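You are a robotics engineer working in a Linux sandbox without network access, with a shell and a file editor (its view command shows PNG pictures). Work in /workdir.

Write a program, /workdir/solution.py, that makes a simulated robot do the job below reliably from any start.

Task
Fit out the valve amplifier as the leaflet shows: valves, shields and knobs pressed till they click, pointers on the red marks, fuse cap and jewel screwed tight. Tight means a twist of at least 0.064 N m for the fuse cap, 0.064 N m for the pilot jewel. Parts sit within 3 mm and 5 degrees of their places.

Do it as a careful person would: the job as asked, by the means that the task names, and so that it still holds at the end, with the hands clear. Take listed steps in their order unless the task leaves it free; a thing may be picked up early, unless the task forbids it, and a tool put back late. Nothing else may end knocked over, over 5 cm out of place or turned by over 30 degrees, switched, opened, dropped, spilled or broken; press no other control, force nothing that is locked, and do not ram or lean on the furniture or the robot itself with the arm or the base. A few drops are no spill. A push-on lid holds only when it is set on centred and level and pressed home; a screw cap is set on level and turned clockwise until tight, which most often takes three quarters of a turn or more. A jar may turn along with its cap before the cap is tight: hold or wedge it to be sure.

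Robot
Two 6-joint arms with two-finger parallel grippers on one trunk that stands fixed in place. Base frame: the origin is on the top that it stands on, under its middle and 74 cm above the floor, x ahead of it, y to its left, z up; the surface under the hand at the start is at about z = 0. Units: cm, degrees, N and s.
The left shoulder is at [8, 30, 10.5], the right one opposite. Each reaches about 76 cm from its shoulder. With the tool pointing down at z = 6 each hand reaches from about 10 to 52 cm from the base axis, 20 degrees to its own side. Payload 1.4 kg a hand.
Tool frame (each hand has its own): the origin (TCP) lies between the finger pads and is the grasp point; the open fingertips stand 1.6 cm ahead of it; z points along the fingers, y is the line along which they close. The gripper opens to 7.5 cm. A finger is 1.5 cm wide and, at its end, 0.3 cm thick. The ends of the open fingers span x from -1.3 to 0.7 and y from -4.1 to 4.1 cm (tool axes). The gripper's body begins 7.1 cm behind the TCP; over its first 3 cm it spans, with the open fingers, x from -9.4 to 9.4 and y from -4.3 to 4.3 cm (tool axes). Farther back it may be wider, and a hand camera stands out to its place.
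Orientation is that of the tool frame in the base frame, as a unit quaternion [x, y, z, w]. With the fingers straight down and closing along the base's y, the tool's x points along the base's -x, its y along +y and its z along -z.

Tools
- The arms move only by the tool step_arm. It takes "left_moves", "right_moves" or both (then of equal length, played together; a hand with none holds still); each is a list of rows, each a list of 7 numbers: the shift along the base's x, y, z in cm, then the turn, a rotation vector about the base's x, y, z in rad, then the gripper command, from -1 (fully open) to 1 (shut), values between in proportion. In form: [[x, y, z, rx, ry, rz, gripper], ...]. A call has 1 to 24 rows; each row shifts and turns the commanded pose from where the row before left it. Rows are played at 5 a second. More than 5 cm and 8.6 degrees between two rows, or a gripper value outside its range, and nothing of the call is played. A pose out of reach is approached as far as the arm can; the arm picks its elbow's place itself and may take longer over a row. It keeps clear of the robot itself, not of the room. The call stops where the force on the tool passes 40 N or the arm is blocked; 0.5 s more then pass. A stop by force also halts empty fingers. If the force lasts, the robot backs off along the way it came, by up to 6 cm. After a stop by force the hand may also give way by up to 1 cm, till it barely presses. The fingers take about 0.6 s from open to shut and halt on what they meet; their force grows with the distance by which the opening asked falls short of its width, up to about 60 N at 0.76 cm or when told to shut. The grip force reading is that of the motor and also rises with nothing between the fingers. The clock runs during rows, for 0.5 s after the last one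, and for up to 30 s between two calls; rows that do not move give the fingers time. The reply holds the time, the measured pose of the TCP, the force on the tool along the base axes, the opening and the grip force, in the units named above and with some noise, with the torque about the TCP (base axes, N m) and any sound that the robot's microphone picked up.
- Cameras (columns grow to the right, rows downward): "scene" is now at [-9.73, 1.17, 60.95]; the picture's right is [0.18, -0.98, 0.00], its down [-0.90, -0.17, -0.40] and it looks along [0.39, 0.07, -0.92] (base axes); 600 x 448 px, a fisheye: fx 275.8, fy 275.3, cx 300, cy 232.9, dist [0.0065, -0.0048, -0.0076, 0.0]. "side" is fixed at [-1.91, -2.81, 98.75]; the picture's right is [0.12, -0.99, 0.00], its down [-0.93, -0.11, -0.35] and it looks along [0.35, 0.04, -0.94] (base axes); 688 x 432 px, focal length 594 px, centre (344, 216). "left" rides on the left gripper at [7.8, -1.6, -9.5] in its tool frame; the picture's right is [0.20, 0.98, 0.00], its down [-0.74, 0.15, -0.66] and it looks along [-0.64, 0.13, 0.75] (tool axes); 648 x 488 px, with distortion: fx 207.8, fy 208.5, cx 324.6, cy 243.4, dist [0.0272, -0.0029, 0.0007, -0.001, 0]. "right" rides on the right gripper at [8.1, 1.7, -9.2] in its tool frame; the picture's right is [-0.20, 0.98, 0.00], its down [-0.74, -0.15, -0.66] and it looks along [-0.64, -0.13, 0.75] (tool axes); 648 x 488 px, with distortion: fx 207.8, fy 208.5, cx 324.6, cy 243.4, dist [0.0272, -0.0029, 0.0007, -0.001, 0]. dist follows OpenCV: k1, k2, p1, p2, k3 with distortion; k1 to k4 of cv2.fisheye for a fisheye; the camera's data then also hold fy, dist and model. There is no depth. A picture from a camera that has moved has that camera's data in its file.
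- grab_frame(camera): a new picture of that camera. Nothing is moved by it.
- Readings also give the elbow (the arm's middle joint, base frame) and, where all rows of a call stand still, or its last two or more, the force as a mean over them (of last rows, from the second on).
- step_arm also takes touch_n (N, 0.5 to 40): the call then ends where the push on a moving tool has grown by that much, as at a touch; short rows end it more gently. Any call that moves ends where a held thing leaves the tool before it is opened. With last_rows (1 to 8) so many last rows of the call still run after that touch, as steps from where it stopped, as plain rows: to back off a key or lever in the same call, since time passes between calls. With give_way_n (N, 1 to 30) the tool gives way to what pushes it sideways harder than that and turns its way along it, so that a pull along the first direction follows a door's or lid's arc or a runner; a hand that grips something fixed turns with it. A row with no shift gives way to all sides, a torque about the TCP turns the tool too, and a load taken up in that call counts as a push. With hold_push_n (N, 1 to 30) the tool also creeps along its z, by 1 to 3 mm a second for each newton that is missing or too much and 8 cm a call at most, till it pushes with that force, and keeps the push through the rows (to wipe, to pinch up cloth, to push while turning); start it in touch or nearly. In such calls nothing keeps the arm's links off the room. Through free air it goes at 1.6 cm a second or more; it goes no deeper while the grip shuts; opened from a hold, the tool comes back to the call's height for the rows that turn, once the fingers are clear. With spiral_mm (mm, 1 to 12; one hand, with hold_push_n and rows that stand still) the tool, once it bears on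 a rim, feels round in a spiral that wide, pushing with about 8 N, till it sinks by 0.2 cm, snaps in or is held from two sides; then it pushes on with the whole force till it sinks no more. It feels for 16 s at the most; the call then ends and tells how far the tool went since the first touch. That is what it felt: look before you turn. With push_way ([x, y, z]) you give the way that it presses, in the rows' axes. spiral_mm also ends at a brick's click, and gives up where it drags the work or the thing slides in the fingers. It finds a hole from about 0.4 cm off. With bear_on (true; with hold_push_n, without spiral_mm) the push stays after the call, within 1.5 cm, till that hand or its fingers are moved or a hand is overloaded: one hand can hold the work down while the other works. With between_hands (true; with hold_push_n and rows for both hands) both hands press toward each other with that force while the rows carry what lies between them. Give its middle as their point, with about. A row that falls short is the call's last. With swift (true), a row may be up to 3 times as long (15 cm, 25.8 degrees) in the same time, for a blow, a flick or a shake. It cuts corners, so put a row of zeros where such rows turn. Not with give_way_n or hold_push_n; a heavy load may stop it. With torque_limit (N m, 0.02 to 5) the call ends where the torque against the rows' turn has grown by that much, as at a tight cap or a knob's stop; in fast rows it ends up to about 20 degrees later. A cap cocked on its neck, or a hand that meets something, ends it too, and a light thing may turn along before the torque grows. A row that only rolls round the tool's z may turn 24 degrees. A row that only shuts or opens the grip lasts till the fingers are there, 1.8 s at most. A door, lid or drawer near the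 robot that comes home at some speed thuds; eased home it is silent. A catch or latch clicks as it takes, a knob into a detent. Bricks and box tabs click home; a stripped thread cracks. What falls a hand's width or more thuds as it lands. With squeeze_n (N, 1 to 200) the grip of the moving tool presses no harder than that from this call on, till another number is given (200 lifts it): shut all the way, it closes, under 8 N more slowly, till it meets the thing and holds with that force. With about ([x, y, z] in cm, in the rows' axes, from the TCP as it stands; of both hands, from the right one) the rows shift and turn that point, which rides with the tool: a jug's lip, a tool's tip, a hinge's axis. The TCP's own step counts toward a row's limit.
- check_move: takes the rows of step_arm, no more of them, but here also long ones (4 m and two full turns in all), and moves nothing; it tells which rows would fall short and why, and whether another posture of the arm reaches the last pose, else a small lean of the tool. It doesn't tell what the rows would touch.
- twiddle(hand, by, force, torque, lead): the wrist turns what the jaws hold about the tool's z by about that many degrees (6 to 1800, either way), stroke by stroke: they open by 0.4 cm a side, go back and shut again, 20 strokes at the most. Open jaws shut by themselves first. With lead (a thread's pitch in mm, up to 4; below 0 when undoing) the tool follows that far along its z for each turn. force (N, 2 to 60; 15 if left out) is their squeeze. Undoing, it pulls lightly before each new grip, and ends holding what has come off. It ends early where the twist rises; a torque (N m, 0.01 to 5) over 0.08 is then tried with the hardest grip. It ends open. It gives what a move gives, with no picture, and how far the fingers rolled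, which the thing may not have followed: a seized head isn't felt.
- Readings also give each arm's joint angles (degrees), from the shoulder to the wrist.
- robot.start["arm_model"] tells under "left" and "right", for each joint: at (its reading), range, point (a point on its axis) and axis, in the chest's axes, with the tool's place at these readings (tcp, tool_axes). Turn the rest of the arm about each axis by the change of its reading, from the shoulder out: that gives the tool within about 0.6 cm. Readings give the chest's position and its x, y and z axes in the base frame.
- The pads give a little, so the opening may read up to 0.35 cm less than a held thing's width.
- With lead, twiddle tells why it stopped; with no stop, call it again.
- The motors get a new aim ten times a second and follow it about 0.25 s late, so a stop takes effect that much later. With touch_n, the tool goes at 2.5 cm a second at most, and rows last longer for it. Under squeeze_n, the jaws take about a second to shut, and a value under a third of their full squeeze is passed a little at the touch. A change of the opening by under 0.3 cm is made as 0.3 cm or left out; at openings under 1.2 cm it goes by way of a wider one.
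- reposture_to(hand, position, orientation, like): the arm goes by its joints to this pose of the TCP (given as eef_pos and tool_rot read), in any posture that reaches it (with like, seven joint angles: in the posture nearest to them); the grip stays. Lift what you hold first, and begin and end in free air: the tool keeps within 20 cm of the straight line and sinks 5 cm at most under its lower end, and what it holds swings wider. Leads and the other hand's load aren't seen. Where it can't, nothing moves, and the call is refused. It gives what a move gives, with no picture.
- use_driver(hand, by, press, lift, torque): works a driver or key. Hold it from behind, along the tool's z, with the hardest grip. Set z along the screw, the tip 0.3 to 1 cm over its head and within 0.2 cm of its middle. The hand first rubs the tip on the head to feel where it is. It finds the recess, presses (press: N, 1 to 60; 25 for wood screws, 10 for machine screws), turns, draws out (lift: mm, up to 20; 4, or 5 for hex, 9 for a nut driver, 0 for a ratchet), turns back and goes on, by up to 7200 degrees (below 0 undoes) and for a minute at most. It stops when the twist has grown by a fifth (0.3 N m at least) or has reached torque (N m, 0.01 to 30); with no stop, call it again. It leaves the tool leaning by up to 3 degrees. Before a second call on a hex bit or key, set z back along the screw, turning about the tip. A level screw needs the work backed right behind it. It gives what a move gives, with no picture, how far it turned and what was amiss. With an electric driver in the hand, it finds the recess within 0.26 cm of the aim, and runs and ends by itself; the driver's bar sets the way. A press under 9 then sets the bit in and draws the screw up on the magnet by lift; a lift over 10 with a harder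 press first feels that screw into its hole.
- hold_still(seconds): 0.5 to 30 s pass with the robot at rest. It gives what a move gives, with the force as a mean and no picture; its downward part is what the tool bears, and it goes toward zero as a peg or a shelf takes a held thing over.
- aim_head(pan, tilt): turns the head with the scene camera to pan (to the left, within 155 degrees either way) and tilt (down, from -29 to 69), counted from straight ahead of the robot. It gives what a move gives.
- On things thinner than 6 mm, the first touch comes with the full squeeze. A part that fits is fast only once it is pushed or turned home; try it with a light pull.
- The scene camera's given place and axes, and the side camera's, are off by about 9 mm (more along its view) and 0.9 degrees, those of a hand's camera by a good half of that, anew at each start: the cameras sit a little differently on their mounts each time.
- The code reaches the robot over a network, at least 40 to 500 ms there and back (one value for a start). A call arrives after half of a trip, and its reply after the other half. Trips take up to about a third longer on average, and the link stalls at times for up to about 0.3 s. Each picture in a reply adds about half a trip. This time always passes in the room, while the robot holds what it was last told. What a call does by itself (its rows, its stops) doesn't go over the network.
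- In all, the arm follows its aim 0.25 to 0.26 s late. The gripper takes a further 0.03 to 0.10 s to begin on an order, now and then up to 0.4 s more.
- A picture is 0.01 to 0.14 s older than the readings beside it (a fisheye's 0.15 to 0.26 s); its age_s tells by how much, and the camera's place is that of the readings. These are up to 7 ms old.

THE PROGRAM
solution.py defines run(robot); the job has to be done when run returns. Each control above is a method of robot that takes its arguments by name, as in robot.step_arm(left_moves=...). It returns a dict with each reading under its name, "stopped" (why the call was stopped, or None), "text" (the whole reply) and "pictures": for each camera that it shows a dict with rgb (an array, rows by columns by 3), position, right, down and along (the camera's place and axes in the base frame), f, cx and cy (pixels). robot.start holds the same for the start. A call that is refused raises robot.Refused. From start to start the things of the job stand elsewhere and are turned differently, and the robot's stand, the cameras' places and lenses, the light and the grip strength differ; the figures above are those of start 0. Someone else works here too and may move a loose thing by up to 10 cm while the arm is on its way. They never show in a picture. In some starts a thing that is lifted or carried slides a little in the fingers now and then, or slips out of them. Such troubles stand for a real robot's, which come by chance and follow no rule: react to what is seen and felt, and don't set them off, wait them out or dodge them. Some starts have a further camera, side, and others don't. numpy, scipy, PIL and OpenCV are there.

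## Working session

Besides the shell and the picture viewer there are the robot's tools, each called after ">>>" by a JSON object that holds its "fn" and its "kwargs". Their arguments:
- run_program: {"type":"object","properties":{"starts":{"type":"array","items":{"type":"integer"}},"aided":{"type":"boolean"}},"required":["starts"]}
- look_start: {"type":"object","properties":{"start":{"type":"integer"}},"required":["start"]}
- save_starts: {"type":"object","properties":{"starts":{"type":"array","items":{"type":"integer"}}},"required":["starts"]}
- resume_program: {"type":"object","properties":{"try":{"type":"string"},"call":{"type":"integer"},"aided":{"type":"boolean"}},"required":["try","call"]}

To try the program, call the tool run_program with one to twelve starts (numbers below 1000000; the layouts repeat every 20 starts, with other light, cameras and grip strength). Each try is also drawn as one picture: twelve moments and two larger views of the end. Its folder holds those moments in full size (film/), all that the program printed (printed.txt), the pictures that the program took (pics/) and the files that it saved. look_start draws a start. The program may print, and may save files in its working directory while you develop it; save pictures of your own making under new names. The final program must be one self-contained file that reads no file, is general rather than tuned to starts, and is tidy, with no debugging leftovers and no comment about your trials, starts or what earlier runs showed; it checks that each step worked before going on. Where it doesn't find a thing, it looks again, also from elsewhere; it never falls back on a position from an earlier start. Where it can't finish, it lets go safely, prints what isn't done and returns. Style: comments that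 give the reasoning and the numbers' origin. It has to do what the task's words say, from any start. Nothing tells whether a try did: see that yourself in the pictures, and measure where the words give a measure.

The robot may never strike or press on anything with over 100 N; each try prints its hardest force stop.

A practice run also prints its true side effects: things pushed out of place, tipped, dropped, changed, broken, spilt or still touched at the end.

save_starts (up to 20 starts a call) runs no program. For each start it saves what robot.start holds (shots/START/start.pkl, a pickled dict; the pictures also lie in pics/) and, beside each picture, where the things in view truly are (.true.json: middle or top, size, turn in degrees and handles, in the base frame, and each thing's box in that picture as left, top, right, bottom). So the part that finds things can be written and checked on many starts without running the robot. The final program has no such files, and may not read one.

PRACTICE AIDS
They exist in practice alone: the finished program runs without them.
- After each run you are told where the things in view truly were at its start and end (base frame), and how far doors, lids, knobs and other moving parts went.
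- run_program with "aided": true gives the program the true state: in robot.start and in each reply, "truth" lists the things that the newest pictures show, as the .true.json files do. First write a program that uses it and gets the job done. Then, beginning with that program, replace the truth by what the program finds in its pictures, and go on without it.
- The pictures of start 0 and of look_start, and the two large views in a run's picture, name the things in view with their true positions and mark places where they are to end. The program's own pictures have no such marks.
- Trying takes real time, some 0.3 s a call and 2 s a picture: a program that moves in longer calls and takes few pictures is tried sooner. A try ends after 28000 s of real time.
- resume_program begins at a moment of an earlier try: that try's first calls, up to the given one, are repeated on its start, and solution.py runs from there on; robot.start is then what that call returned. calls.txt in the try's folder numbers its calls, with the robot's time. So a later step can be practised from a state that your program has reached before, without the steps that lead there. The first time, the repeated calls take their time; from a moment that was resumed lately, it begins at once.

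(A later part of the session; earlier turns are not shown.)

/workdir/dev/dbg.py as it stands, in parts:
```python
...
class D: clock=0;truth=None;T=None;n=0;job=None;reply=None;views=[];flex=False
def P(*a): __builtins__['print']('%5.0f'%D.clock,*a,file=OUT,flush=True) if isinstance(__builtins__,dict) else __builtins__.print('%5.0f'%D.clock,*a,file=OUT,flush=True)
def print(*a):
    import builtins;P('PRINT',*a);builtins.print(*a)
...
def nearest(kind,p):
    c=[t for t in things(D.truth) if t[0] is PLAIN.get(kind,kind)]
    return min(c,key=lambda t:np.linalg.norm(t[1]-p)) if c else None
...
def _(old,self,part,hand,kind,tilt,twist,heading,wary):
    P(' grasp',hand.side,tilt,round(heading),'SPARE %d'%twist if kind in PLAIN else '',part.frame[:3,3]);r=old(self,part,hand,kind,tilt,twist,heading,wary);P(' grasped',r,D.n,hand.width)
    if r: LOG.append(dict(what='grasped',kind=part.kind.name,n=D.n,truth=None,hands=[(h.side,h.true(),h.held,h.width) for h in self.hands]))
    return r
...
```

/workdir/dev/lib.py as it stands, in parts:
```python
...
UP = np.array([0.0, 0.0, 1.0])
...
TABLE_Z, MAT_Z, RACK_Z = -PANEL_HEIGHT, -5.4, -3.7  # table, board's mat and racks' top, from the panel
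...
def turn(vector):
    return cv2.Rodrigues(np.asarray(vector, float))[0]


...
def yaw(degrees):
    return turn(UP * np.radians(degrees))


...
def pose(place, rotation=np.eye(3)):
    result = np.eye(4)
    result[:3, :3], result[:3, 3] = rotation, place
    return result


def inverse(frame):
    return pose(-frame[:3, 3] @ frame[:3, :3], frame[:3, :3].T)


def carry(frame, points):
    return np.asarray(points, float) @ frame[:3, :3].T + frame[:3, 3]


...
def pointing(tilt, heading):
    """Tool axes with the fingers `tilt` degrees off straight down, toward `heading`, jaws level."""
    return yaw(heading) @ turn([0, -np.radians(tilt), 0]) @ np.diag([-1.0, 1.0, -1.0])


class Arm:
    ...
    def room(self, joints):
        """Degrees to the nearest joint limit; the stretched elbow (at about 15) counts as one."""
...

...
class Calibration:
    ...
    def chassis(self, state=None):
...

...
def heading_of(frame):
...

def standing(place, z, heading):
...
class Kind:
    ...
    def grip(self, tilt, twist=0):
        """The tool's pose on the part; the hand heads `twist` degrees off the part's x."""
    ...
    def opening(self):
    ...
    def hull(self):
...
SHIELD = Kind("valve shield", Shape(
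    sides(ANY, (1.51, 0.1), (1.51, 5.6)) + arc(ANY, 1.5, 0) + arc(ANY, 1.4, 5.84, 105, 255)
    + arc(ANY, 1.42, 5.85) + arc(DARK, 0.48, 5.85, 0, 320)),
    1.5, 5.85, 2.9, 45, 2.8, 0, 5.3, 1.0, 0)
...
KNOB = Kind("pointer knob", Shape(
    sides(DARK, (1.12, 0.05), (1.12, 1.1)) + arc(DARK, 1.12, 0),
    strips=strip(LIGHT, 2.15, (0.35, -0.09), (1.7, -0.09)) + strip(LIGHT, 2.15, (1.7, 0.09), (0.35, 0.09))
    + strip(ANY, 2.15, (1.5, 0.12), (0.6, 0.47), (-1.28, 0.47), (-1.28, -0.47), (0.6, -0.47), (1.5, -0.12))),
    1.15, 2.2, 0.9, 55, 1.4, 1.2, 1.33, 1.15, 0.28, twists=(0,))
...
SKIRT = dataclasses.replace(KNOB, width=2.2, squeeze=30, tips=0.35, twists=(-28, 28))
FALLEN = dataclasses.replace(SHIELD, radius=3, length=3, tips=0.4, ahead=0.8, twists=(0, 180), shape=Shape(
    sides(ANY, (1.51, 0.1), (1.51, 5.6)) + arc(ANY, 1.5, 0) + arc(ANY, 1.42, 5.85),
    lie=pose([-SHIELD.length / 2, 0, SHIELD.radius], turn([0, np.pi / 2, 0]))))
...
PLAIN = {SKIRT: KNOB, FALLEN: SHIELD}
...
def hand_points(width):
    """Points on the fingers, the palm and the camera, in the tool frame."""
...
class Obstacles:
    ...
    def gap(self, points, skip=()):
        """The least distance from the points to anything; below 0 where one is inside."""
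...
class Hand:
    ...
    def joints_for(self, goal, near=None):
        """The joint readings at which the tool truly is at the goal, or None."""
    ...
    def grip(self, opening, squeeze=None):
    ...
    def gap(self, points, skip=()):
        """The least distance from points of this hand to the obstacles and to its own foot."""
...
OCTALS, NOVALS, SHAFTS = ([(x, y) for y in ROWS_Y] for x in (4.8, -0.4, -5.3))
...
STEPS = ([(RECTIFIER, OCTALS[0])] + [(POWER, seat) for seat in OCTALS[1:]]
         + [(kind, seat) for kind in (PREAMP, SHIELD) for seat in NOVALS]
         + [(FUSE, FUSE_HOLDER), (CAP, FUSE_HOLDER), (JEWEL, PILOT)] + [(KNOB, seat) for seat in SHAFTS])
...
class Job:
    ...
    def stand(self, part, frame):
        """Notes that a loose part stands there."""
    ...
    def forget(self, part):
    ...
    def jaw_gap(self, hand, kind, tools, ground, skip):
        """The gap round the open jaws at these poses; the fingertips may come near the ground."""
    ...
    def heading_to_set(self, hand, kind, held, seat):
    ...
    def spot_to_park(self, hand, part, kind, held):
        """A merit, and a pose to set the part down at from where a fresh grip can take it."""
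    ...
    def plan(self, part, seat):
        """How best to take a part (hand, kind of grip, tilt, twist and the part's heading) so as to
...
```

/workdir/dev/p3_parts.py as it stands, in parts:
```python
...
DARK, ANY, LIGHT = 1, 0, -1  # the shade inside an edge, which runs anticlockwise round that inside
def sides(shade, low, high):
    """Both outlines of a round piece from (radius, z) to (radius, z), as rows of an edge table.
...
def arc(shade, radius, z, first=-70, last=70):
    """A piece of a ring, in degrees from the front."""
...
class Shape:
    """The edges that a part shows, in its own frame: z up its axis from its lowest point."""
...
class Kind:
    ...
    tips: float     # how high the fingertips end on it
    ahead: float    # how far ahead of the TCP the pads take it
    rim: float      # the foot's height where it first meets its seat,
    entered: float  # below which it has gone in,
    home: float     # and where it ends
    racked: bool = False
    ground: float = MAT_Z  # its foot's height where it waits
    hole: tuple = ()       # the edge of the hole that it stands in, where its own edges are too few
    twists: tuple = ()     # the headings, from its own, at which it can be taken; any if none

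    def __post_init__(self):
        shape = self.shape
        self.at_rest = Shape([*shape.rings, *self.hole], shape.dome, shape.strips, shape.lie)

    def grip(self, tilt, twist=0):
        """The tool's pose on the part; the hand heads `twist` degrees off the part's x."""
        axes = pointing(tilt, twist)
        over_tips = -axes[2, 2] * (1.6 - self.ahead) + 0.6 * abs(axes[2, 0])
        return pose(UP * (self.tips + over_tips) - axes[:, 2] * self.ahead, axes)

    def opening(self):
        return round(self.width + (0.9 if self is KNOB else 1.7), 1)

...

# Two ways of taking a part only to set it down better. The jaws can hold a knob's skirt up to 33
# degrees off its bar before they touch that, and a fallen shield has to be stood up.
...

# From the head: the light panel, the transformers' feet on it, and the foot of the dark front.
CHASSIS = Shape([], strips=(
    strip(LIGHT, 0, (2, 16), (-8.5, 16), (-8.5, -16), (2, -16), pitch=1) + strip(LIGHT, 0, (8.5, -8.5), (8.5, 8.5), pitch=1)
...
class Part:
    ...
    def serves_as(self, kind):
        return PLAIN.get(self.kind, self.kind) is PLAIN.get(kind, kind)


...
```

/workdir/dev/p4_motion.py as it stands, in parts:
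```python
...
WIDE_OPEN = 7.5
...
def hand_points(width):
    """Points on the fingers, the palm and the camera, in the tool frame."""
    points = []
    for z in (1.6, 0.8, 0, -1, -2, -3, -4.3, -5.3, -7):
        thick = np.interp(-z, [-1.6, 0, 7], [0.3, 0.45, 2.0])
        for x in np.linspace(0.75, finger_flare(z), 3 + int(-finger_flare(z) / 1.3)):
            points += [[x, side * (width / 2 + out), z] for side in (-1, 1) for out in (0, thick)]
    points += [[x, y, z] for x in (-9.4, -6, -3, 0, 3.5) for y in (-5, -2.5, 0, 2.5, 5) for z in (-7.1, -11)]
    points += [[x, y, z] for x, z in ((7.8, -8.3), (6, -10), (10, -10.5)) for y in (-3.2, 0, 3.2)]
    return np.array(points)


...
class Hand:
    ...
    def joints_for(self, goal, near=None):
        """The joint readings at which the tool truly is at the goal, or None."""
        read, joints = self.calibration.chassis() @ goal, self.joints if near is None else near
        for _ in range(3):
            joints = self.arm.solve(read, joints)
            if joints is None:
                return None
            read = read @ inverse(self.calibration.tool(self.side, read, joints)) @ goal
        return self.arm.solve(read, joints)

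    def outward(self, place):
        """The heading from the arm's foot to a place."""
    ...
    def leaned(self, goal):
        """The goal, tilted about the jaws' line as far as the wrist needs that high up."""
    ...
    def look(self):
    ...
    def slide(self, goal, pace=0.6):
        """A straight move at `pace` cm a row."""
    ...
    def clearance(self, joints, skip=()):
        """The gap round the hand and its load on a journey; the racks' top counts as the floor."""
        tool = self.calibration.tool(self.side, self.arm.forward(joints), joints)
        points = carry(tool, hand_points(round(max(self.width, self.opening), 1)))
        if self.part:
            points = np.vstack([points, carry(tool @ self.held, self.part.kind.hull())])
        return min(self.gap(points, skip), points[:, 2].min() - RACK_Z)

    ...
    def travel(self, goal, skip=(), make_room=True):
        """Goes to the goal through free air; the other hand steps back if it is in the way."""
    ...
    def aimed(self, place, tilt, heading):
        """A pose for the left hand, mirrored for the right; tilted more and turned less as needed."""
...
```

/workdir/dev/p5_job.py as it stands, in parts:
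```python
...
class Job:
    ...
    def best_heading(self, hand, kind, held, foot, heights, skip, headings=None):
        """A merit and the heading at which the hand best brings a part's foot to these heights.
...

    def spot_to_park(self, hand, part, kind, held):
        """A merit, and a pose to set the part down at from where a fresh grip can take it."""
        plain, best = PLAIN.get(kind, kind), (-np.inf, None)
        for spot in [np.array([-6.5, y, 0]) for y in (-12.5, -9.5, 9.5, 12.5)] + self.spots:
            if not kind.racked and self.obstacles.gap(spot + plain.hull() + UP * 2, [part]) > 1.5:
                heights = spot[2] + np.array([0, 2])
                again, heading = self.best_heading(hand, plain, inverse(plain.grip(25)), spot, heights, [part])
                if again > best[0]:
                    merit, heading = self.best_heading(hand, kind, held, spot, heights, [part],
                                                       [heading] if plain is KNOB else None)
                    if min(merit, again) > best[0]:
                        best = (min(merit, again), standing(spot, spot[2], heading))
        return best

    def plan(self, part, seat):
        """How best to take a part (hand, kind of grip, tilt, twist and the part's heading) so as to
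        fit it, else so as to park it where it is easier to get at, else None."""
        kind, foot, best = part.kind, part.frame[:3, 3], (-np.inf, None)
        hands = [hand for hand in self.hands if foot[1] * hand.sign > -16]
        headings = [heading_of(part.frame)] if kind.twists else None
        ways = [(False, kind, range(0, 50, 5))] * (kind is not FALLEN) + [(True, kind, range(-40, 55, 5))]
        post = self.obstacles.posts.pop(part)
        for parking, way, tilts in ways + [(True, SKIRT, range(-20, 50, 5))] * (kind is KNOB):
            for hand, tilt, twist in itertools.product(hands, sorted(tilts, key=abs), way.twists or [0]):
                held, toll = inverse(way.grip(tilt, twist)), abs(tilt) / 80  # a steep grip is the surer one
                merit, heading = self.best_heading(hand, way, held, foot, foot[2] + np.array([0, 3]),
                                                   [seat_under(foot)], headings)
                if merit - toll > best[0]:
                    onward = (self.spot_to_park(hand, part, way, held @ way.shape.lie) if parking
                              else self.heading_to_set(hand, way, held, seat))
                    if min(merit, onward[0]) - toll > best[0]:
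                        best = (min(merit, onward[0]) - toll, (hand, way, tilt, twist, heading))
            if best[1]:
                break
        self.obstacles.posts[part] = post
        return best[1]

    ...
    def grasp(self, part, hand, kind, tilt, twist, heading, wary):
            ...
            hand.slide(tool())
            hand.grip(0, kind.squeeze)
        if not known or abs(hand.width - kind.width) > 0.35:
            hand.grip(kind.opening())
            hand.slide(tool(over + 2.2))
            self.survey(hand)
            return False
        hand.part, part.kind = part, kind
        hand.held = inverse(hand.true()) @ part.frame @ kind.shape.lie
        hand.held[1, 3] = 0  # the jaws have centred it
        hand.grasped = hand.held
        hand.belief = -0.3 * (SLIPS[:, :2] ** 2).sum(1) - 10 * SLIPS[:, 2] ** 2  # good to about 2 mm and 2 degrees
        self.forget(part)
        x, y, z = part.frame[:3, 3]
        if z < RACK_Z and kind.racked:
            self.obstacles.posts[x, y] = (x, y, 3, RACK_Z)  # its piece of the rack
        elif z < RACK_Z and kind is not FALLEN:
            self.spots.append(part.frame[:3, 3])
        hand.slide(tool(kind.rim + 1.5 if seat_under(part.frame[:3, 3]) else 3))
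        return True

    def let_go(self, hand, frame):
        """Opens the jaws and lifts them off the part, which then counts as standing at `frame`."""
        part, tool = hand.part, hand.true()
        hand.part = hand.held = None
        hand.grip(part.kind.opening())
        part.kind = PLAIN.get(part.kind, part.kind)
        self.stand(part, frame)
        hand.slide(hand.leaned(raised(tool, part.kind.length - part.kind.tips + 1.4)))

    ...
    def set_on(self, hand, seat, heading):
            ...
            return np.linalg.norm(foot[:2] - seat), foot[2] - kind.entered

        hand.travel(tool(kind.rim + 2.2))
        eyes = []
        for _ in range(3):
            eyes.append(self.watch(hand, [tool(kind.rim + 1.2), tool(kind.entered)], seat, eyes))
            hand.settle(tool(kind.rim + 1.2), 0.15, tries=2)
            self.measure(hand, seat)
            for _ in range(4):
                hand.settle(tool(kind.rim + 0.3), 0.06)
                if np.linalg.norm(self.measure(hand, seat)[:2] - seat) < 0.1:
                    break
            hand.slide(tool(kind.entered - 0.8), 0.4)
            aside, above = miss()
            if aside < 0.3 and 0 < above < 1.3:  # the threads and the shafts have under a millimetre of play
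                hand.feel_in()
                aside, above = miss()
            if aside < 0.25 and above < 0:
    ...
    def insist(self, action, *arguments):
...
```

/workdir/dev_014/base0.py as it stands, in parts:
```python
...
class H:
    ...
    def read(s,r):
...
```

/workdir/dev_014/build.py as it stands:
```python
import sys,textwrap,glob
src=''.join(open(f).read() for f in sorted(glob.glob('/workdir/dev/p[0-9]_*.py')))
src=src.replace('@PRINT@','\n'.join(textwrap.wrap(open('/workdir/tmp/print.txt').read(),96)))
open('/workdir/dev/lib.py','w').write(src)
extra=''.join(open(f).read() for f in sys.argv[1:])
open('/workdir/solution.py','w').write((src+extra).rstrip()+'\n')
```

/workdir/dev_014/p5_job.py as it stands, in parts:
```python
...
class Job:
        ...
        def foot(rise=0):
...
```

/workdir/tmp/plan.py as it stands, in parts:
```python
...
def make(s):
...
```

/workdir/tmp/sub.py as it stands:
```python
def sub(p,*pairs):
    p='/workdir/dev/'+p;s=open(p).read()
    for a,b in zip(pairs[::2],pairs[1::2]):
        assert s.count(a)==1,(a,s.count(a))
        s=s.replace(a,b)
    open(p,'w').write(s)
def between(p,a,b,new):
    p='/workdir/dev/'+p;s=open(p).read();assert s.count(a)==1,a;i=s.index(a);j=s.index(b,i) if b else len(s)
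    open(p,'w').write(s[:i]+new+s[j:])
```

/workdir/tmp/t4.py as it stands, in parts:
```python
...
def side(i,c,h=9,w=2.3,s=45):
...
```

```bash
cd /workdir/tmp && cat > plan2.py <<'EOF'
from plan import *
rng=np.random.default_rng(int(sys.argv[2]));what=sys.argv[1];res=[]
for trial in range(int(sys.argv[3])):
    s=int(rng.integers(20));J=make(s);parts=list(J.loose)
    idx={'knob':rng.integers(12,15),'shield':rng.integers(6,9),'fallen':8,'cap':rng.integers(10,12)}[what]
    for i in range(idx):
        (kind,seat),p=STEPS[i],parts[i]
        if kind.racked: J.obstacles.posts[tuple(p.frame[:2,3])]=(*p.frame[:2,3],3,RACK_Z)
        J.spots+=[p.frame[:3,3]]*(not kind.racked);J.stand(p,standing(seat,kind.home,0));J.obstacles.posts[seat]=J.forget(p)
    p=parts[idx];seat=STEPS[idx][1];o=p.frame[:3,3].copy()
    if what=='fallen': o[1]=rng.choice([-21.5,-27.7,-33.9])
    for i in range(idx+1,15):
        if parts[i].kind.racked: pass
    while True:
        q=o+yaw(rng.uniform(0,360))[:,0]*rng.uniform(3.5,9);a=rng.uniform(-180,180) if what=='fallen' else heading_of(p.frame)
        pts=carry(standing(q,MAT_Z,a)@FALLEN.shape.lie,SHIELD.hull()) if what=='fallen' else q+p.kind.hull()
        pts[:,2]=np.maximum(pts[:,2],MAT_Z+1.2)
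        if J.obstacles.gap(pts,[p])>(.1 if what=='fallen' else .8) and -11<q[0]<14 and abs(q[1])<39: break
    if what=='fallen': p.kind=FALLEN
    J.stand(p,standing(q,MAT_Z,a));t=time.time();pl=J.plan(p,seat)
    if pl:
        h,k,tilt,tw,hd=pl;J.obstacles.posts.pop(p);held=inverse(k.grip(tilt,tw))@k.shape.lie
        direct=k not in PLAIN and J.heading_to_set(h,k,held,seat)[1] is not None
        sp=None if direct else J.spot_to_park(h,p,k,held)
        r='%s %d tw%d %s'%(h.side[0],tilt,tw,'direct' if direct else 'park %s %.1f'%(sp[1][:3,3],sp[0]))
    else: r='NONE'
    res.append(r=='NONE')
    if 'direct' not in r: print(s,J.calibration.chassis()[:2,3],q[:2],round(a),r,'%.0fs'%(time.time()-t),flush=True)
print(what,'none',sum(res),'of',len(res))
EOF
(python3 plan2.py fallen 0 30 > p2a.txt &  python3 plan2.py knob 0 60 > p2b.txt; wait); cat p2a.txt p2b.txt
```

```text
17 [32.6  1.8] [  3.8 -24.4] 83 NONE 0s
0 [33.3  2.1] [ -1.5 -27.8] -58 NONE 0s
15 [32.5  2. ] [ -1.3 -24.3] 120 NONE 3s
4 [32.5  2. ] [  4.2 -24.2] -59 NONE 0s
11 [33.3  1.5] [  2.  -30.1] -34 r -10 tw0 park [-6.5 12.5  0. ] 0.9 2s
15 [32.5  2. ] [  4.2 -27. ] -96 NONE 0s
17 [32.6  1.8] [ -0.1 -27.4] 19 r -15 tw0 park [-6.5  9.5  0. ] 1.6 2s
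5 [27.5 -2.6] [  0.1 -22.1] 115 NONE 2s
16 [32.5  2. ] [  3.2 -30.8] -49 NONE 1s
7 [28.2  1.7] [  0.4 -20.4] 160 NONE 2s
15 [32.5  2. ] [  0.5 -19.5] 137 NONE 1s
1 [32.6  1.5] [ -2.1 -34.2] -120 NONE 0s
13 [32.5  2. ] [ -1.7 -29.2] 98 NONE 0s
11 [33.3  1.5] [ -0.4 -23.6] 62 NONE 1s
11 [33.3  1.5] [  1.3 -38.4] -40 r -15 tw0 park [-6.5  9.5  0. ] 1.6 2s
12 [32.8  5.4] [  4.8 -35.9] 121 NONE 0s
1 [32.6  1.5] [  2.9 -38.4] -50 r -15 tw0 park [-6.5  9.5  0. ] 1.6 2s
19 [32.9  1.1] [  1.2 -35.9] -130 r -15 tw0 park [-6.5  9.5  0. ] 1.6 4s
7 [28.2  1.7] [ -0.  -26.4] 96 NONE 4s
19 [32.9  1.1] [ -2.1 -23.7] 81 NONE 0s
4 [32.5  2. ] [ -2.1 -34.2] -121 NONE 0s
17 [32.6  1.8] [  1.7 -27.2] -38 r -10 tw0 park [-6.5 12.5  0. ] 0.9 2s
12 [32.8  5.4] [  4.7 -19.9] 29 NONE 0s
3 [32.5  2. ] [  2.3 -26.3] 52 NONE 2s
2 [33.   1.6] [  1.5 -25.5] -27 r -10 tw0 park [-6.5  9.5  0. ] 0.9 3s
7 [28.2  1.7] [  2.3 -25.9] 28 r -15 tw0 park [-6.5  9.5  0. ] 1.6 3s
10 [32.5 -3. ] [  0.8 -27.8] -13 r -15 tw0 park [-6.5  9.5  0. ] 1.6 2s
15 [32.5  2. ] [ -1.  -28.4] -110 NONE 0s
7 [28.2  1.7] [  3.  -17.6] 2 NONE 0s
10 [32.5 -3. ] [ -1.3 -25.5] 156 NONE 2s
fallen none 21 of 30
7 [28.2  1.7] [ -6.4 -38. ] 15 r 0 tw0 park [  1.5 -27.7  -5.4] 1.7 1s
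8 [27.5 -3. ] [-10. -25.] 35 r -20 tw0 park [  1.5 -27.7  -5.4] 1.5 1s
9 [32.5  7. ] [ -7.9 -38.8] 15 r 0 tw0 park [  1.5 -27.7  -5.4] 1.7 1s
17 [32.6  1.8] [-10.9 -22.1] 35 r 0 tw0 park [  1.5 -27.7  -5.4] 1.7 1s
7 [28.2  1.7] [-10.5 -33. ] 15 r -25 tw0 park [ -5.8 -27.4  -5.4] 1.3 1s
9 [32.5  7. ] [ -9.1 -28.7] 15 r 0 tw0 park [  1.5 -27.7  -5.4] 1.7 1s
0 [33.3  2.1] [-10.1 -29.6] 15 r 0 tw0 park [  1.5 -27.7  -5.4] 1.7 1s
12 [32.8  5.4] [-10.8 -26.2] 15 r 0 tw0 park [  1.5 -27.7  -5.4] 1.7 1s
4 [32.5  2. ] [-10.2 -33.5] 15 r -5 tw0 park [  1.5 -27.7  -5.4] 1.7 1s
5 [27.5 -2.6] [-10.6 -28.4] 35 NONE 0s
12 [32.8  5.4] [ -9.6 -29.2] 15 r 0 tw0 park [  1.5 -27.7  -5.4] 1.7 1s
8 [27.5 -3. ] [ -8.7 -25.5] -50 r -10 tw0 park [  1.5 -27.7  -5.4] 1.7 1s
knob none 1 of 60
```

```bash
cd /workdir/tmp && cat > plan3.py <<'EOF'
from plan import *
def setup(s,q,a):
    J=make(s);parts=list(J.loose)
    for i in range(8):
        (kind,seat),p=STEPS[i],parts[i]
        if kind.racked: J.obstacles.posts[tuple(p.frame[:2,3])]=(*p.frame[:2,3],3,RACK_Z)
        J.spots+=[p.frame[:3,3]]*(not kind.racked);J.stand(p,standing(seat,kind.home,0));J.obstacles.posts[seat]=J.forget(p)
    p=parts[8];p.kind=FALLEN;J.stand(p,standing(q,MAT_Z,a));return J,p
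if __name__=='__main__':
  J,p=setup(15,(1,-28),0);h=J.hands[1];J.obstacles.posts.pop(p)
  print(h.arm.low,h.arm.high)
  for tw,tilts in((0,(-40,-30,-20,-15,-10,0)),(180,(0,20,30,40,45,50,55))):
    for t in tilts:
        g=FALLEN.grip(t,tw);sp=J.spot_to_park(h,p,FALLEN,inverse(g)@FALLEN.shape.lie);o=[]
        for hd in range(-120,121,30):
            tool=standing(p.frame[:2,3],MAT_Z,hd-tw)@g;o.append('%4.1f/%3d'%(J.jaw_gap(h,FALLEN,[tool],MAT_Z,[]),h.arm.room(h.joints_for(tool))))
        print(tw,'%3d'%t,'park %4.1f'%sp[0],*o)
EOF
python3 plan3.py
```

```text
[-148.  -88.    2.  -88.    2. -118.] [173. 118. 175.  88. 178. 118.]
0 -40 park  1.7 -1.2/ 19  0.0/ 31 -1.4/ 10 -1.4/ -3 -1.4/-10 -1.1/ -8 -1.9/  2 -1.7/ 19 -1.7/ 40
0 -30 park  1.7 -0.4/ 14  1.2/ 34  0.1/ 17  0.0/  6  0.1/  0  0.0/  2 -1.5/ 10 -0.9/ 24 -1.0/ 33
0 -20 park  1.6  0.8/  8  1.2/ 35  0.8/ 23  0.7/ 15  0.9/ 11  0.5/ 12 -0.5/ 18  0.2/ 28  0.1/ 27
0 -15 park  1.6  1.2/  6  1.2/ 35  1.0/ 26  0.9/ 19  1.2/ 16  0.7/ 17  0.1/ 22  1.0/ 30  0.8/ 24
0 -10 park  0.9  1.2/  3  1.2/ 35  1.2/ 29  1.2/ 24  1.2/ 21  1.0/ 22  1.1/ 26  1.2/ 31  0.8/ 21
0   0 park -inf  1.2/ -2  1.2/ 28  1.2/ 33  1.2/ 32  1.2/ 32  1.2/ 32  1.2/ 33  1.2/ 33  1.2/ 15
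180   0 park -inf  1.2/ -2  1.2/ 28  1.2/ 33  1.2/ 32  1.2/ 32  1.2/ 32  1.2/ 33  1.2/ 33  1.2/ 15
180  20 park -inf  0.0/-14 -0.2/ 15  1.2/ 39  1.2/ 47  1.2/ 44  1.2/ 45  1.2/ 45  1.2/ 32  1.2/  1
180  30 park -inf -0.9/-21 -1.2/  7  0.6/ 41  1.2/ 39  1.2/ 35  1.2/ 36  1.2/ 43  1.2/ 25  1.2/ -6
180  40 park -inf -1.8/-28 -1.8/ -1 -1.8/ 35  1.2/ 32  1.2/ 25  1.2/ 27  1.2/ 38  1.2/ 17  1.2/-14
180  45 park  0.7 -2.6/-31 -3.1/ -6 -2.6/ 31  0.9/ 28  1.2/ 20  1.2/ 22  1.2/ 35  1.2/ 13  0.7/-18
180  50 park  0.8 -2.7/-35 -3.1/-11 -2.7/ 27  1.0/ 25  1.0/ 15  1.0/ 17  1.0/ 33  1.0/  7  0.4/-23
180  55 park  0.9 -2.6/-38 -3.0/-16 -2.6/ 22 -0.4/ 21 -0.4/ 10 -0.4/ 13 -0.4/ 31 -0.4/  1 -0.4/-28
```

```bash
cd /workdir/tmp && grep -E "survey|grasp |set_down|PRINT|reach|==" ../runs/014_start25/out.txt | tail -14 | cut -c1-420; cat > plan4.py <<'EOF'
from plan import *
for ko in (6.5,7,7.5):
  for dx in (0,-.5,-1,-2,-3):
    J=make(25);parts=list(J.loose)
    for i in range(12):
        (kind,seat),p=STEPS[i],parts[i]
        if kind.racked: J.obstacles.posts[tuple(p.frame[:2,3])]=(*p.frame[:2,3],3,RACK_Z)
        J.spots+=[p.frame[:3,3]]*(not kind.racked);J.stand(p,standing(seat,kind.home,0));J.obstacles.posts[seat]=J.forget(p)
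    J.hands[1].keep_off=ko;p=parts[12];J.stand(p,standing((-5.8+dx,-21.3),MAT_Z,35));o=[]
    for p in parts[12:]:
        pl=J.plan(p,SHAFTS[0]);o.append(pl and (pl[1] is SKIRT,pl[2:4]))
    print(ko,dx,o)
EOF
python3 plan4.py
```

```text
  968 == pilot jewel (-2.2, -12.2) call 555 cpu 109
  968  grasp left 20 -66 [-5.55 23.64 -5.4 ]
 1015 == tighten 585
 1173 == pointer knob (-5.3, 5.8) call 653 cpu 114
 1173  grasp right -10 -48 [ -6.01 -27.73  -5.4 ]
 1190  set_down 662 [  0.96 -33.91  -5.55] -16
 1200  grasp right -10 16 [ -6.06 -33.77  -5.4 ]
 1212  set_down 675 [  1.09 -27.81  -5.53] -29
 1221  grasp right 25 -29 [  1.09 -27.81  -5.53]
 1275 == pointer knob (-5.3, 0.0) call 718 cpu 122
 1275  grasp right 25 -16 [  0.96 -33.91  -5.55]
 1348 == pointer knob (-5.3, -5.8) call 767 cpu 129
    P('==',kind.name,seat,'call',D.n,'cpu %.0f'%time.process_time());return old(self,kind,seat)
    self.survey(self.hands[part.frame[1, 3] < 0])  # what bars the way may not be there
6.5 0 [(False, (0, 0)), (False, (20, 0)), (False, (0, 0))]
6.5 -0.5 [(False, (0, 0)), (False, (20, 0)), (False, (0, 0))]
6.5 -1 [None, (False, (20, 0)), (False, (0, 0))]
6.5 -2 [None, (False, (20, 0)), (False, (0, 0))]
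6.5 -3 [(True, (-10, -28)), (False, (20, 0)), (False, (0, 0))]
7 0 [(False, (0, 0)), (False, (20, 0)), (False, (0, 0))]
7 -0.5 [None, (False, (20, 0)), (False, (0, 0))]
7 -1 [None, (False, (20, 0)), (False, (0, 0))]
7 -2 [None, (False, (20, 0)), (False, (0, 0))]
7 -3 [None, (False, (20, 0)), (False, (0, 0))]
7.5 0 [None, (False, (15, 0)), (False, (-5, 0))]
7.5 -0.5 [None, (False, (15, 0)), (False, (-5, 0))]
7.5 -1 [None, (False, (15, 0)), (False, (-5, 0))]
7.5 -2 [None, (False, (15, 0)), (False, (-5, 0))]
7.5 -3 [None, (False, (15, 0)), (False, (-5, 0))]
```

```bash
cd /workdir/tmp && cat > plan5.py <<'EOF'
from plan import *
J=make(25);parts=list(J.loose)
for i in range(12):
    (kind,seat),p=STEPS[i],parts[i]
    J.stand(p,standing(seat,kind.home,0));J.obstacles.posts[seat]=J.forget(p)
h=J.hands[1];p=parts[12];J.forget(p);print(h.arm.foot)
for k,tw in((KNOB,0),(SKIRT,-28),(SKIRT,28)):
  for t in range(-25,16,5):
    tool=standing((-6.8,-21.3),MAT_Z,35)@k.grip(t,tw);hp=hand_points(k.opening());pts=carry(tool,hp);ok=hp[:,2]<-.5
    g=[J.obstacles.gap(q[None]) for q in pts[ok]];ff=carry(J.calibration.chassis(),pts)-h.arm.foot*[1,1,0];ff[:,2]=np.maximum(ff[:,2]-10.5,0);d=np.linalg.norm(ff,axis=1)
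    print(tw,t,'obst %.1f'%min(g),hp[ok][np.argmin(g)],'foot %.1f'%d.min(),hp[d.argmin()],'room %d'%h.arm.room(h.joints_for(tool)))
EOF
python3 plan5.py; grep -h -i "reach" ../runs/01[34]_start*/out.txt | cut -c1-250 | head
```

```text
[  6.  -30.    6.4]
0 -25 obst -1.7 [-7.8  2.3 -4.3] foot 13.1 [ 7.8  3.2 -8.3] room 15
0 -20 obst -0.9 [-7.8  2.3 -4.3] foot 12.0 [ 7.8  3.2 -8.3] room 18
0 -15 obst -0.2 [-5.8  2.  -3. ] foot 10.9 [ 10.    3.2 -10.5] room 21
0 -10 obst -0.0 [-5.8  2.  -3. ] foot 9.5 [ 10.    3.2 -10.5] room 24
0 -5 obst 0.2 [-5.8  2.  -3. ] foot 8.1 [ 10.    3.2 -10.5] room 27
0 0 obst 0.7 [-5.8  2.  -3. ] foot 6.8 [ 10.    3.2 -10.5] room 30
0 5 obst 1.3 [-5.8  2.  -3. ] foot 5.5 [ 10.    3.2 -10.5] room 32
0 10 obst 1.8 [-4.2  1.8 -2. ] foot 4.2 [ 10.    3.2 -10.5] room 33
0 15 obst 2.1 [-4.2  1.8 -2. ] foot 3.0 [ 10.    3.2 -10.5] room 30
-28 -25 obst -0.9 [-9.4  5.  -7.1] foot 12.4 [ 7.8 -3.2 -8.3] room 18
-28 -20 obst -0.1 [ -9.4   5.  -11. ] foot 11.3 [ 10.   -3.2 -10.5] room 21
-28 -15 obst -0.1 [ -9.4   5.  -11. ] foot 10.0 [ 10.   -3.2 -10.5] room 24
-28 -10 obst 0.1 [-9.4  5.  -7.1] foot 8.6 [ 10.   -3.2 -10.5] room 27
-28 -5 obst 0.2 [-9.4  5.  -7.1] foot 7.3 [ 10.   -3.2 -10.5] room 30
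-28 0 obst 0.3 [-9.4  5.  -7.1] foot 6.0 [ 10.   -3.2 -10.5] room 33
-28 5 obst 1.0 [-9.4  5.  -7.1] foot 4.7 [ 10.   -3.2 -10.5] room 34
-28 10 obst 1.7 [-9.4  4.  -7. ] foot 3.6 [ 10.   -3.2 -10.5] room 31
-28 15 obst 1.9 [-0.2 -2.6 -1. ] foot 2.7 [ 10.   -3.2 -10.5] room 27
28 -25 obst -2.8 [-7.8  1.9 -4.3] foot 11.8 [ 7.8  3.2 -8.3] room 20
28 -20 obst -2.1 [-5.8  3.1 -3. ] foot 10.9 [ 7.8  3.2 -8.3] room 22
28 -15 obst -1.9 [-5.8  3.1 -3. ] foot 10.0 [ 7.8  3.2 -8.3] room 25
28 -10 obst -1.4 [-5.8  3.1 -3. ] foot 9.2 [ 10.    3.2 -10.5] room 28
28 -5 obst -0.9 [-5.8  1.9 -3. ] foot 8.3 [ 10.    3.2 -10.5] room 30
28 0 obst -0.5 [-5.8  1.9 -3. ] foot 7.5 [ 10.    3.2 -10.5] room 32
28 5 obst 0.1 [-4.7  3.1 -3. ] foot 7.0 [ 10.    3.2 -10.5] room 33
28 10 obst 0.6 [-5.8  1.9 -3. ] foot 6.7 [ 10.    3.2 -10.5] room 31
28 15 obst 1.0 [-5.8  3.1 -3. ] foot 6.5 [ 10.    3.2 -10.5] room 28
  233 PRINT Setback: the left arm can't reach [ 4.8 -5.9 13.1].
  542 PRINT Setback: the left arm can't reach [ 4.8 -5.8 12.8].
  274 PRINT Setback: the left arm can't reach [ 4.9 -5.9  7.8].
```

```bash
cd /workdir/tmp && python3 - <<'EOF'
from sub import *
sub('p4_motion.py','''for y in (-5, -2.5, 0, 2.5, 5) for z in (-7.1, -11)]''','''for y in (-4.3, -2, 0, 2, 4.3) for z in (-7.1, -11)]''')
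between('p3_parts.py','# Two ways of taking','\n# From the head','''# Grips that serve only to set a part down better. The jaws can hold a knob's skirt up to 33 degrees
# off its bar before they touch that. A fallen shield is stood up by a grip along its axis; where
# there is no room for that, it is first moved as it lies, held by its side or by its ends.
SKIRT = dataclasses.replace(KNOB, width=2.2, squeeze=30, tips=0.35, twists=(-28, 28), becomes=KNOB)
FALLEN = dataclasses.replace(
    SHIELD, radius=3, length=3, tips=0.4, ahead=0.8, twists=(0, 180), becomes=SHIELD,
    shape=Shape(sides(ANY, (1.51, 0.1), (1.51, 5.6)) + arc(ANY, 1.5, 0) + arc(ANY, 1.42, 5.85), lie=LYING))
BY_SIDE = dataclasses.replace(FALLEN, tips=0.7, becomes=FALLEN)
BY_ENDS = dataclasses.replace(BY_SIDE, width=5.75, twists=(-90, 90))
SHIELD_HOLE = Shape(arc(ANY, 0.48, 5.85, 0, 330), lie=LYING)
''')
sub('p3_parts.py','''# Grips that serve''','''LYING = pose([-SHIELD.length / 2, 0, SHIELD.radius], turn([0, np.pi / 2, 0]))
# Grips that serve''',
'''can be taken; any if none

    def __post_init__(self):
        shape = self.shape
''','''can be taken; any if none
    becomes: object = None  # the kind that it is once it has been set down

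    def __post_init__(self):
        shape, self.becomes = self.shape, self.becomes or self
''',
'''        return round(self.width + (0.9 if self is KNOB else 1.7), 1)''','''        return round(self.width + (0.9 if self is KNOB else 1.2 if self.twists else 1.7), 1)''',
'''        return PLAIN.get(self.kind, self.kind) is PLAIN.get(kind, kind)''','''        return self.kind.becomes is kind.becomes''')
p='p5_job.py'
between(p,'    def spot_to_park','    def plan(','''    def spot_to_park(self, hand, part, kind, held):
        """A merit, and a pose to set the part down at from where a fresh grip can take it."""
        after, best = kind.becomes, (-np.inf, None)
        fresh = inverse(after.grip(-15 if after is FALLEN else 25))
        for spot in [np.array([-6.5, y, 0]) for y in (-12.5, -9.5, 9.5, 12.5)] + self.spots:
            if kind.racked or self.obstacles.gap(spot + after.hull() + UP * 2, [part]) < 1.5:
                continue
            heights, turns = spot[2] + np.array([0, 2]), hand.outward(spot) + np.arange(-90, 91, 15)
            for headings in turns[:, None] if after.twists else [None]:  # both grips go by its heading
                again = self.best_heading(hand, after, fresh, spot, heights, [part], headings)[0]
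                if again > best[0]:
                    merit, heading = self.best_heading(hand, kind, held, spot, heights, [part], headings)
                    if min(merit, again) > best[0]:
                        best = (min(merit, again), standing(spot, spot[2], heading))
        return best

''')
sub(p,'''        ways = [(False, kind, range(0, 50, 5))] * (kind is not FALLEN) + [(True, kind, range(-40, 55, 5))]
''','''        ways = [(False, kind, range(0, 50, 5))] * (kind is not FALLEN) + [(True, kind, range(-30, 55, 5))]
        ways += [(True, way, range(-20, 35, 10)) for way in (SKIRT, BY_SIDE, BY_ENDS) if way.becomes is kind]
''','''in ways + [(True, SKIRT, range(-20, 50, 5))] * (kind is KNOB):''','''in ways:''',
'''                    onward = (self.spot_to_park(hand, part, way, held @ way.shape.lie) if parking
''','''                    onward = (self.spot_to_park(hand, part, way, held @ way.foot()) if parking
''','''@ part.frame @ kind.shape.lie''','''@ part.frame @ kind.foot()''',
'''        elif z < RACK_Z and kind is not FALLEN:''','''        elif z < RACK_Z and kind.shape is not FALLEN.shape:''',
'''        part.kind = PLAIN.get(part.kind, part.kind)''','''        part.kind = part.kind.becomes''')
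sub('p3_parts.py','''    def opening(self):''','''    def foot(self):
        """The frame that it is set down by, in the one that it is found by."""
        return self.shape.lie if self is FALLEN else np.eye(4)

    def opening(self):''')
sub('dbg.py',"if kind in PLAIN else","if kind.becomes is not kind else","is PLAIN.get(kind,kind)]","is kind.becomes.becomes]")
s=open('plan2.py').read().replace('k.shape.lie','k.foot()').replace('k not in PLAIN','k.becomes is k').replace("r='%s %d tw%d %s'%(h.side[0],","r='%s %d tw%d %s'%(h.side[0]+'*'*(k.becomes is FALLEN),");open('plan2.py','w').write(s)
EOF
cd .. && python3 dev/build.py dev/dbg.py && cd tmp && (python3 plan2.py fallen 0 30 > p2a.txt &  python3 plan4.py > p2b.txt; wait); cat p2a.txt p2b.txt
```

```text
17 [32.6  1.8] [  3.8 -24.4] 83 r* 0 tw-90 park [  1.5 -27.7  -5.4] 0.8 1s
0 [33.3  2.1] [ -1.5 -27.8] -58 r* 0 tw90 park [  1.5 -27.7  -5.4] 1.1 0s
15 [32.5  2. ] [ -1.3 -24.3] 120 r* 0 tw180 park [  1.5 -27.7  -5.4] 1.1 4s
4 [32.5  2. ] [  4.2 -24.2] -59 NONE 0s
11 [33.3  1.5] [  2.  -30.1] -34 r -10 tw0 park [-6.5 12.5  0. ] 0.9 2s
15 [32.5  2. ] [  4.2 -27. ] -96 r* 20 tw90 park [  1.5 -27.7  -5.4] 1.1 0s
17 [32.6  1.8] [ -0.1 -27.4] 19 r -15 tw0 park [-6.5  9.5  0. ] 1.6 2s
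5 [27.5 -2.6] [  0.1 -22.1] 115 r* 0 tw180 park [  1.5 -27.7  -5.4] 1.1 3s
16 [32.5  2. ] [  3.2 -30.8] -49 r -10 tw0 park [-6.5  9.5  0. ] 0.9 2s
7 [28.2  1.7] [  0.4 -20.4] 160 r* 0 tw180 park [  1.5 -27.7  -5.4] 1.1 3s
15 [32.5  2. ] [  0.5 -19.5] 137 r* 0 tw180 park [  1.5 -27.7  -5.4] 1.1 2s
1 [32.6  1.5] [ -2.1 -34.2] -120 r* 0 tw90 park [  1.5 -27.7  -5.4] 1.1 1s
13 [32.5  2. ] [ -1.7 -29.2] 98 r* 0 tw-90 park [  1.5 -27.7  -5.4] 0.8 1s
11 [33.3  1.5] [ -0.4 -23.6] 62 r* 20 tw0 park [  1.5 -27.7  -5.4] 1.5 2s
11 [33.3  1.5] [  1.3 -38.4] -40 r -15 tw0 park [-6.5  9.5  0. ] 1.6 2s
12 [32.8  5.4] [  4.8 -35.9] 121 r* 10 tw-90 park [  1.5 -27.7  -5.4] 0.9 1s
1 [32.6  1.5] [  2.9 -38.4] -50 r -15 tw0 park [-6.5  9.5  0. ] 1.6 2s
19 [32.9  1.1] [  1.2 -35.9] -130 r -15 tw0 park [-6.5  9.5  0. ] 1.6 5s
7 [28.2  1.7] [ -0.  -26.4] 96 r* 0 tw0 park [  1.5 -27.7  -5.4] 1.6 4s
19 [32.9  1.1] [ -2.1 -23.7] 81 r* 0 tw-90 park [  1.5 -27.7  -5.4] 0.9 0s
4 [32.5  2. ] [ -2.1 -34.2] -121 r* 0 tw90 park [  1.5 -27.7  -5.4] 1.1 1s
17 [32.6  1.8] [  1.7 -27.2] -38 r -10 tw0 park [-6.5 12.5  0. ] 0.9 2s
12 [32.8  5.4] [  4.7 -19.9] 29 r* -10 tw-90 park [  1.5 -27.7  -5.4] 0.9 0s
3 [32.5  2. ] [  2.3 -26.3] 52 r* 0 tw0 park [  1.5 -27.7  -5.4] 1.5 2s
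2 [33.   1.6] [  1.5 -25.5] -27 r -10 tw0 park [-6.5  9.5  0. ] 0.9 2s
7 [28.2  1.7] [  2.3 -25.9] 28 r -15 tw0 park [-6.5  9.5  0. ] 1.6 3s
10 [32.5 -3. ] [  0.8 -27.8] -13 r -15 tw0 park [-6.5  9.5  0. ] 1.6 2s
15 [32.5  2. ] [ -1.  -28.4] -110 r -10 tw0 park [-6.5  9.5  0. ] 0.9 3s
7 [28.2  1.7] [  3.  -17.6] 2 r* -10 tw-90 park [  1.5 -27.7  -5.4] 0.8 0s
10 [32.5 -3. ] [ -1.3 -25.5] 156 r* 0 tw180 park [  1.5 -27.7  -5.4] 1.1 3s
fallen none 1 of 30
6.5 0 [(False, (0, 0)), (False, (25, 0)), (False, (0, 0))]
6.5 -0.5 [(False, (0, 0)), (False, (25, 0)), (False, (0, 0))]
6.5 -1 [(True, (-10, -28)), (False, (25, 0)), (False, (0, 0))]
6.5 -2 [(True, (-10, -28)), (False, (25, 0)), (False, (0, 0))]
6.5 -3 [(True, (-10, -28)), (False, (25, 0)), (False, (0, 0))]
7 0 [(False, (0, 0)), (False, (20, 0)), (False, (0, 0))]
7 -0.5 [(True, (-10, -28)), (False, (20, 0)), (False, (0, 0))]
7 -1 [(True, (-10, -28)), (False, (20, 0)), (False, (0, 0))]
7 -2 [(True, (-10, -28)), (False, (20, 0)), (False, (0, 0))]
7 -3 [None, (False, (20, 0)), (False, (0, 0))]
7.5 0 [(True, (-10, -28)), (False, (20, 0)), (False, (-5, 0))]
7.5 -0.5 [(True, (-10, -28)), (False, (20, 0)), (False, (-5, 0))]
7.5 -1 [(True, (-10, -28)), (False, (20, 0)), (False, (-5, 0))]
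7.5 -2 [(True, (-10, -28)), (False, (20, 0)), (False, (-5, 0))]
7.5 -3 [None, (False, (20, 0)), (False, (-5, 0))]
```

```bash
cd /workdir/tmp && python3 - <<'EOF'
from sub import *
sub('p4_motion.py','self.part.kind.hull()','self.part.kind.becomes.hull()')
sub('p5_job.py','''        for _ in range(3):
            hand = next((hand for hand in self.hands if hand.part), None)''','''        for _ in range(4):
            hand = next((hand for hand in self.hands if hand.part), None)''')
EOF
cd .. && cat > dev/x3.py <<'EOF'

def topple(job, part, way):
    hand=job.hands[1];p=part.frame[:3,3];d=yaw(way)[:,0];hand.opening=0.6
    def tool(s,z): return hand.leaned(pose(p+d*s+UP*z,pointing(15,0)))
    hand.travel(tool(-2.9,10));hand.look();hand.slide(tool(-2.9,6.5));hand.slide(tool(1.2,6.5),.5);hand.slide(tool(1.2,10))
    job.forget(part)
def work(self):
    self.insist(self.prepare)
    rng=np.random.default_rng(int(abs(self.robot.start['right_eef_pos'][2])*1000+self.robot.start['left_eef_pos'][0]*100))
    for part in sorted([p for p in self.loose if p.kind is SHIELD],key=lambda p:p.frame[1,3]):
        with contextlib.suppress(Failed): topple(self,part,rng.uniform(0,360))
    self.robot.hold_still(seconds=3)
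    hand=self.hands[1];hand.opening=WIDE_OPEN
    for stand in [([-2, 19, 8], 28, 25), ([-3, 27, 8], 15, 0), ([0, 34, 8], 22, -25),([5, 25, 9], 20, 20), ([-5, 36, 9], 10, 30)]:
        hand.travel(hand.aimed(*stand));hand.look()
    LOG.append(dict(what='wide',views=[v.n for v in D.views]))
    P([(t['centre'],t['yaw'],t['tilt']) for t in D.truth if t['name']=='valve shield'])
    self.steps=[]
Job.work=work
EOF
python3 dev/build.py dev/dbg.py dev/x3.py
```

```text
(no output)
```

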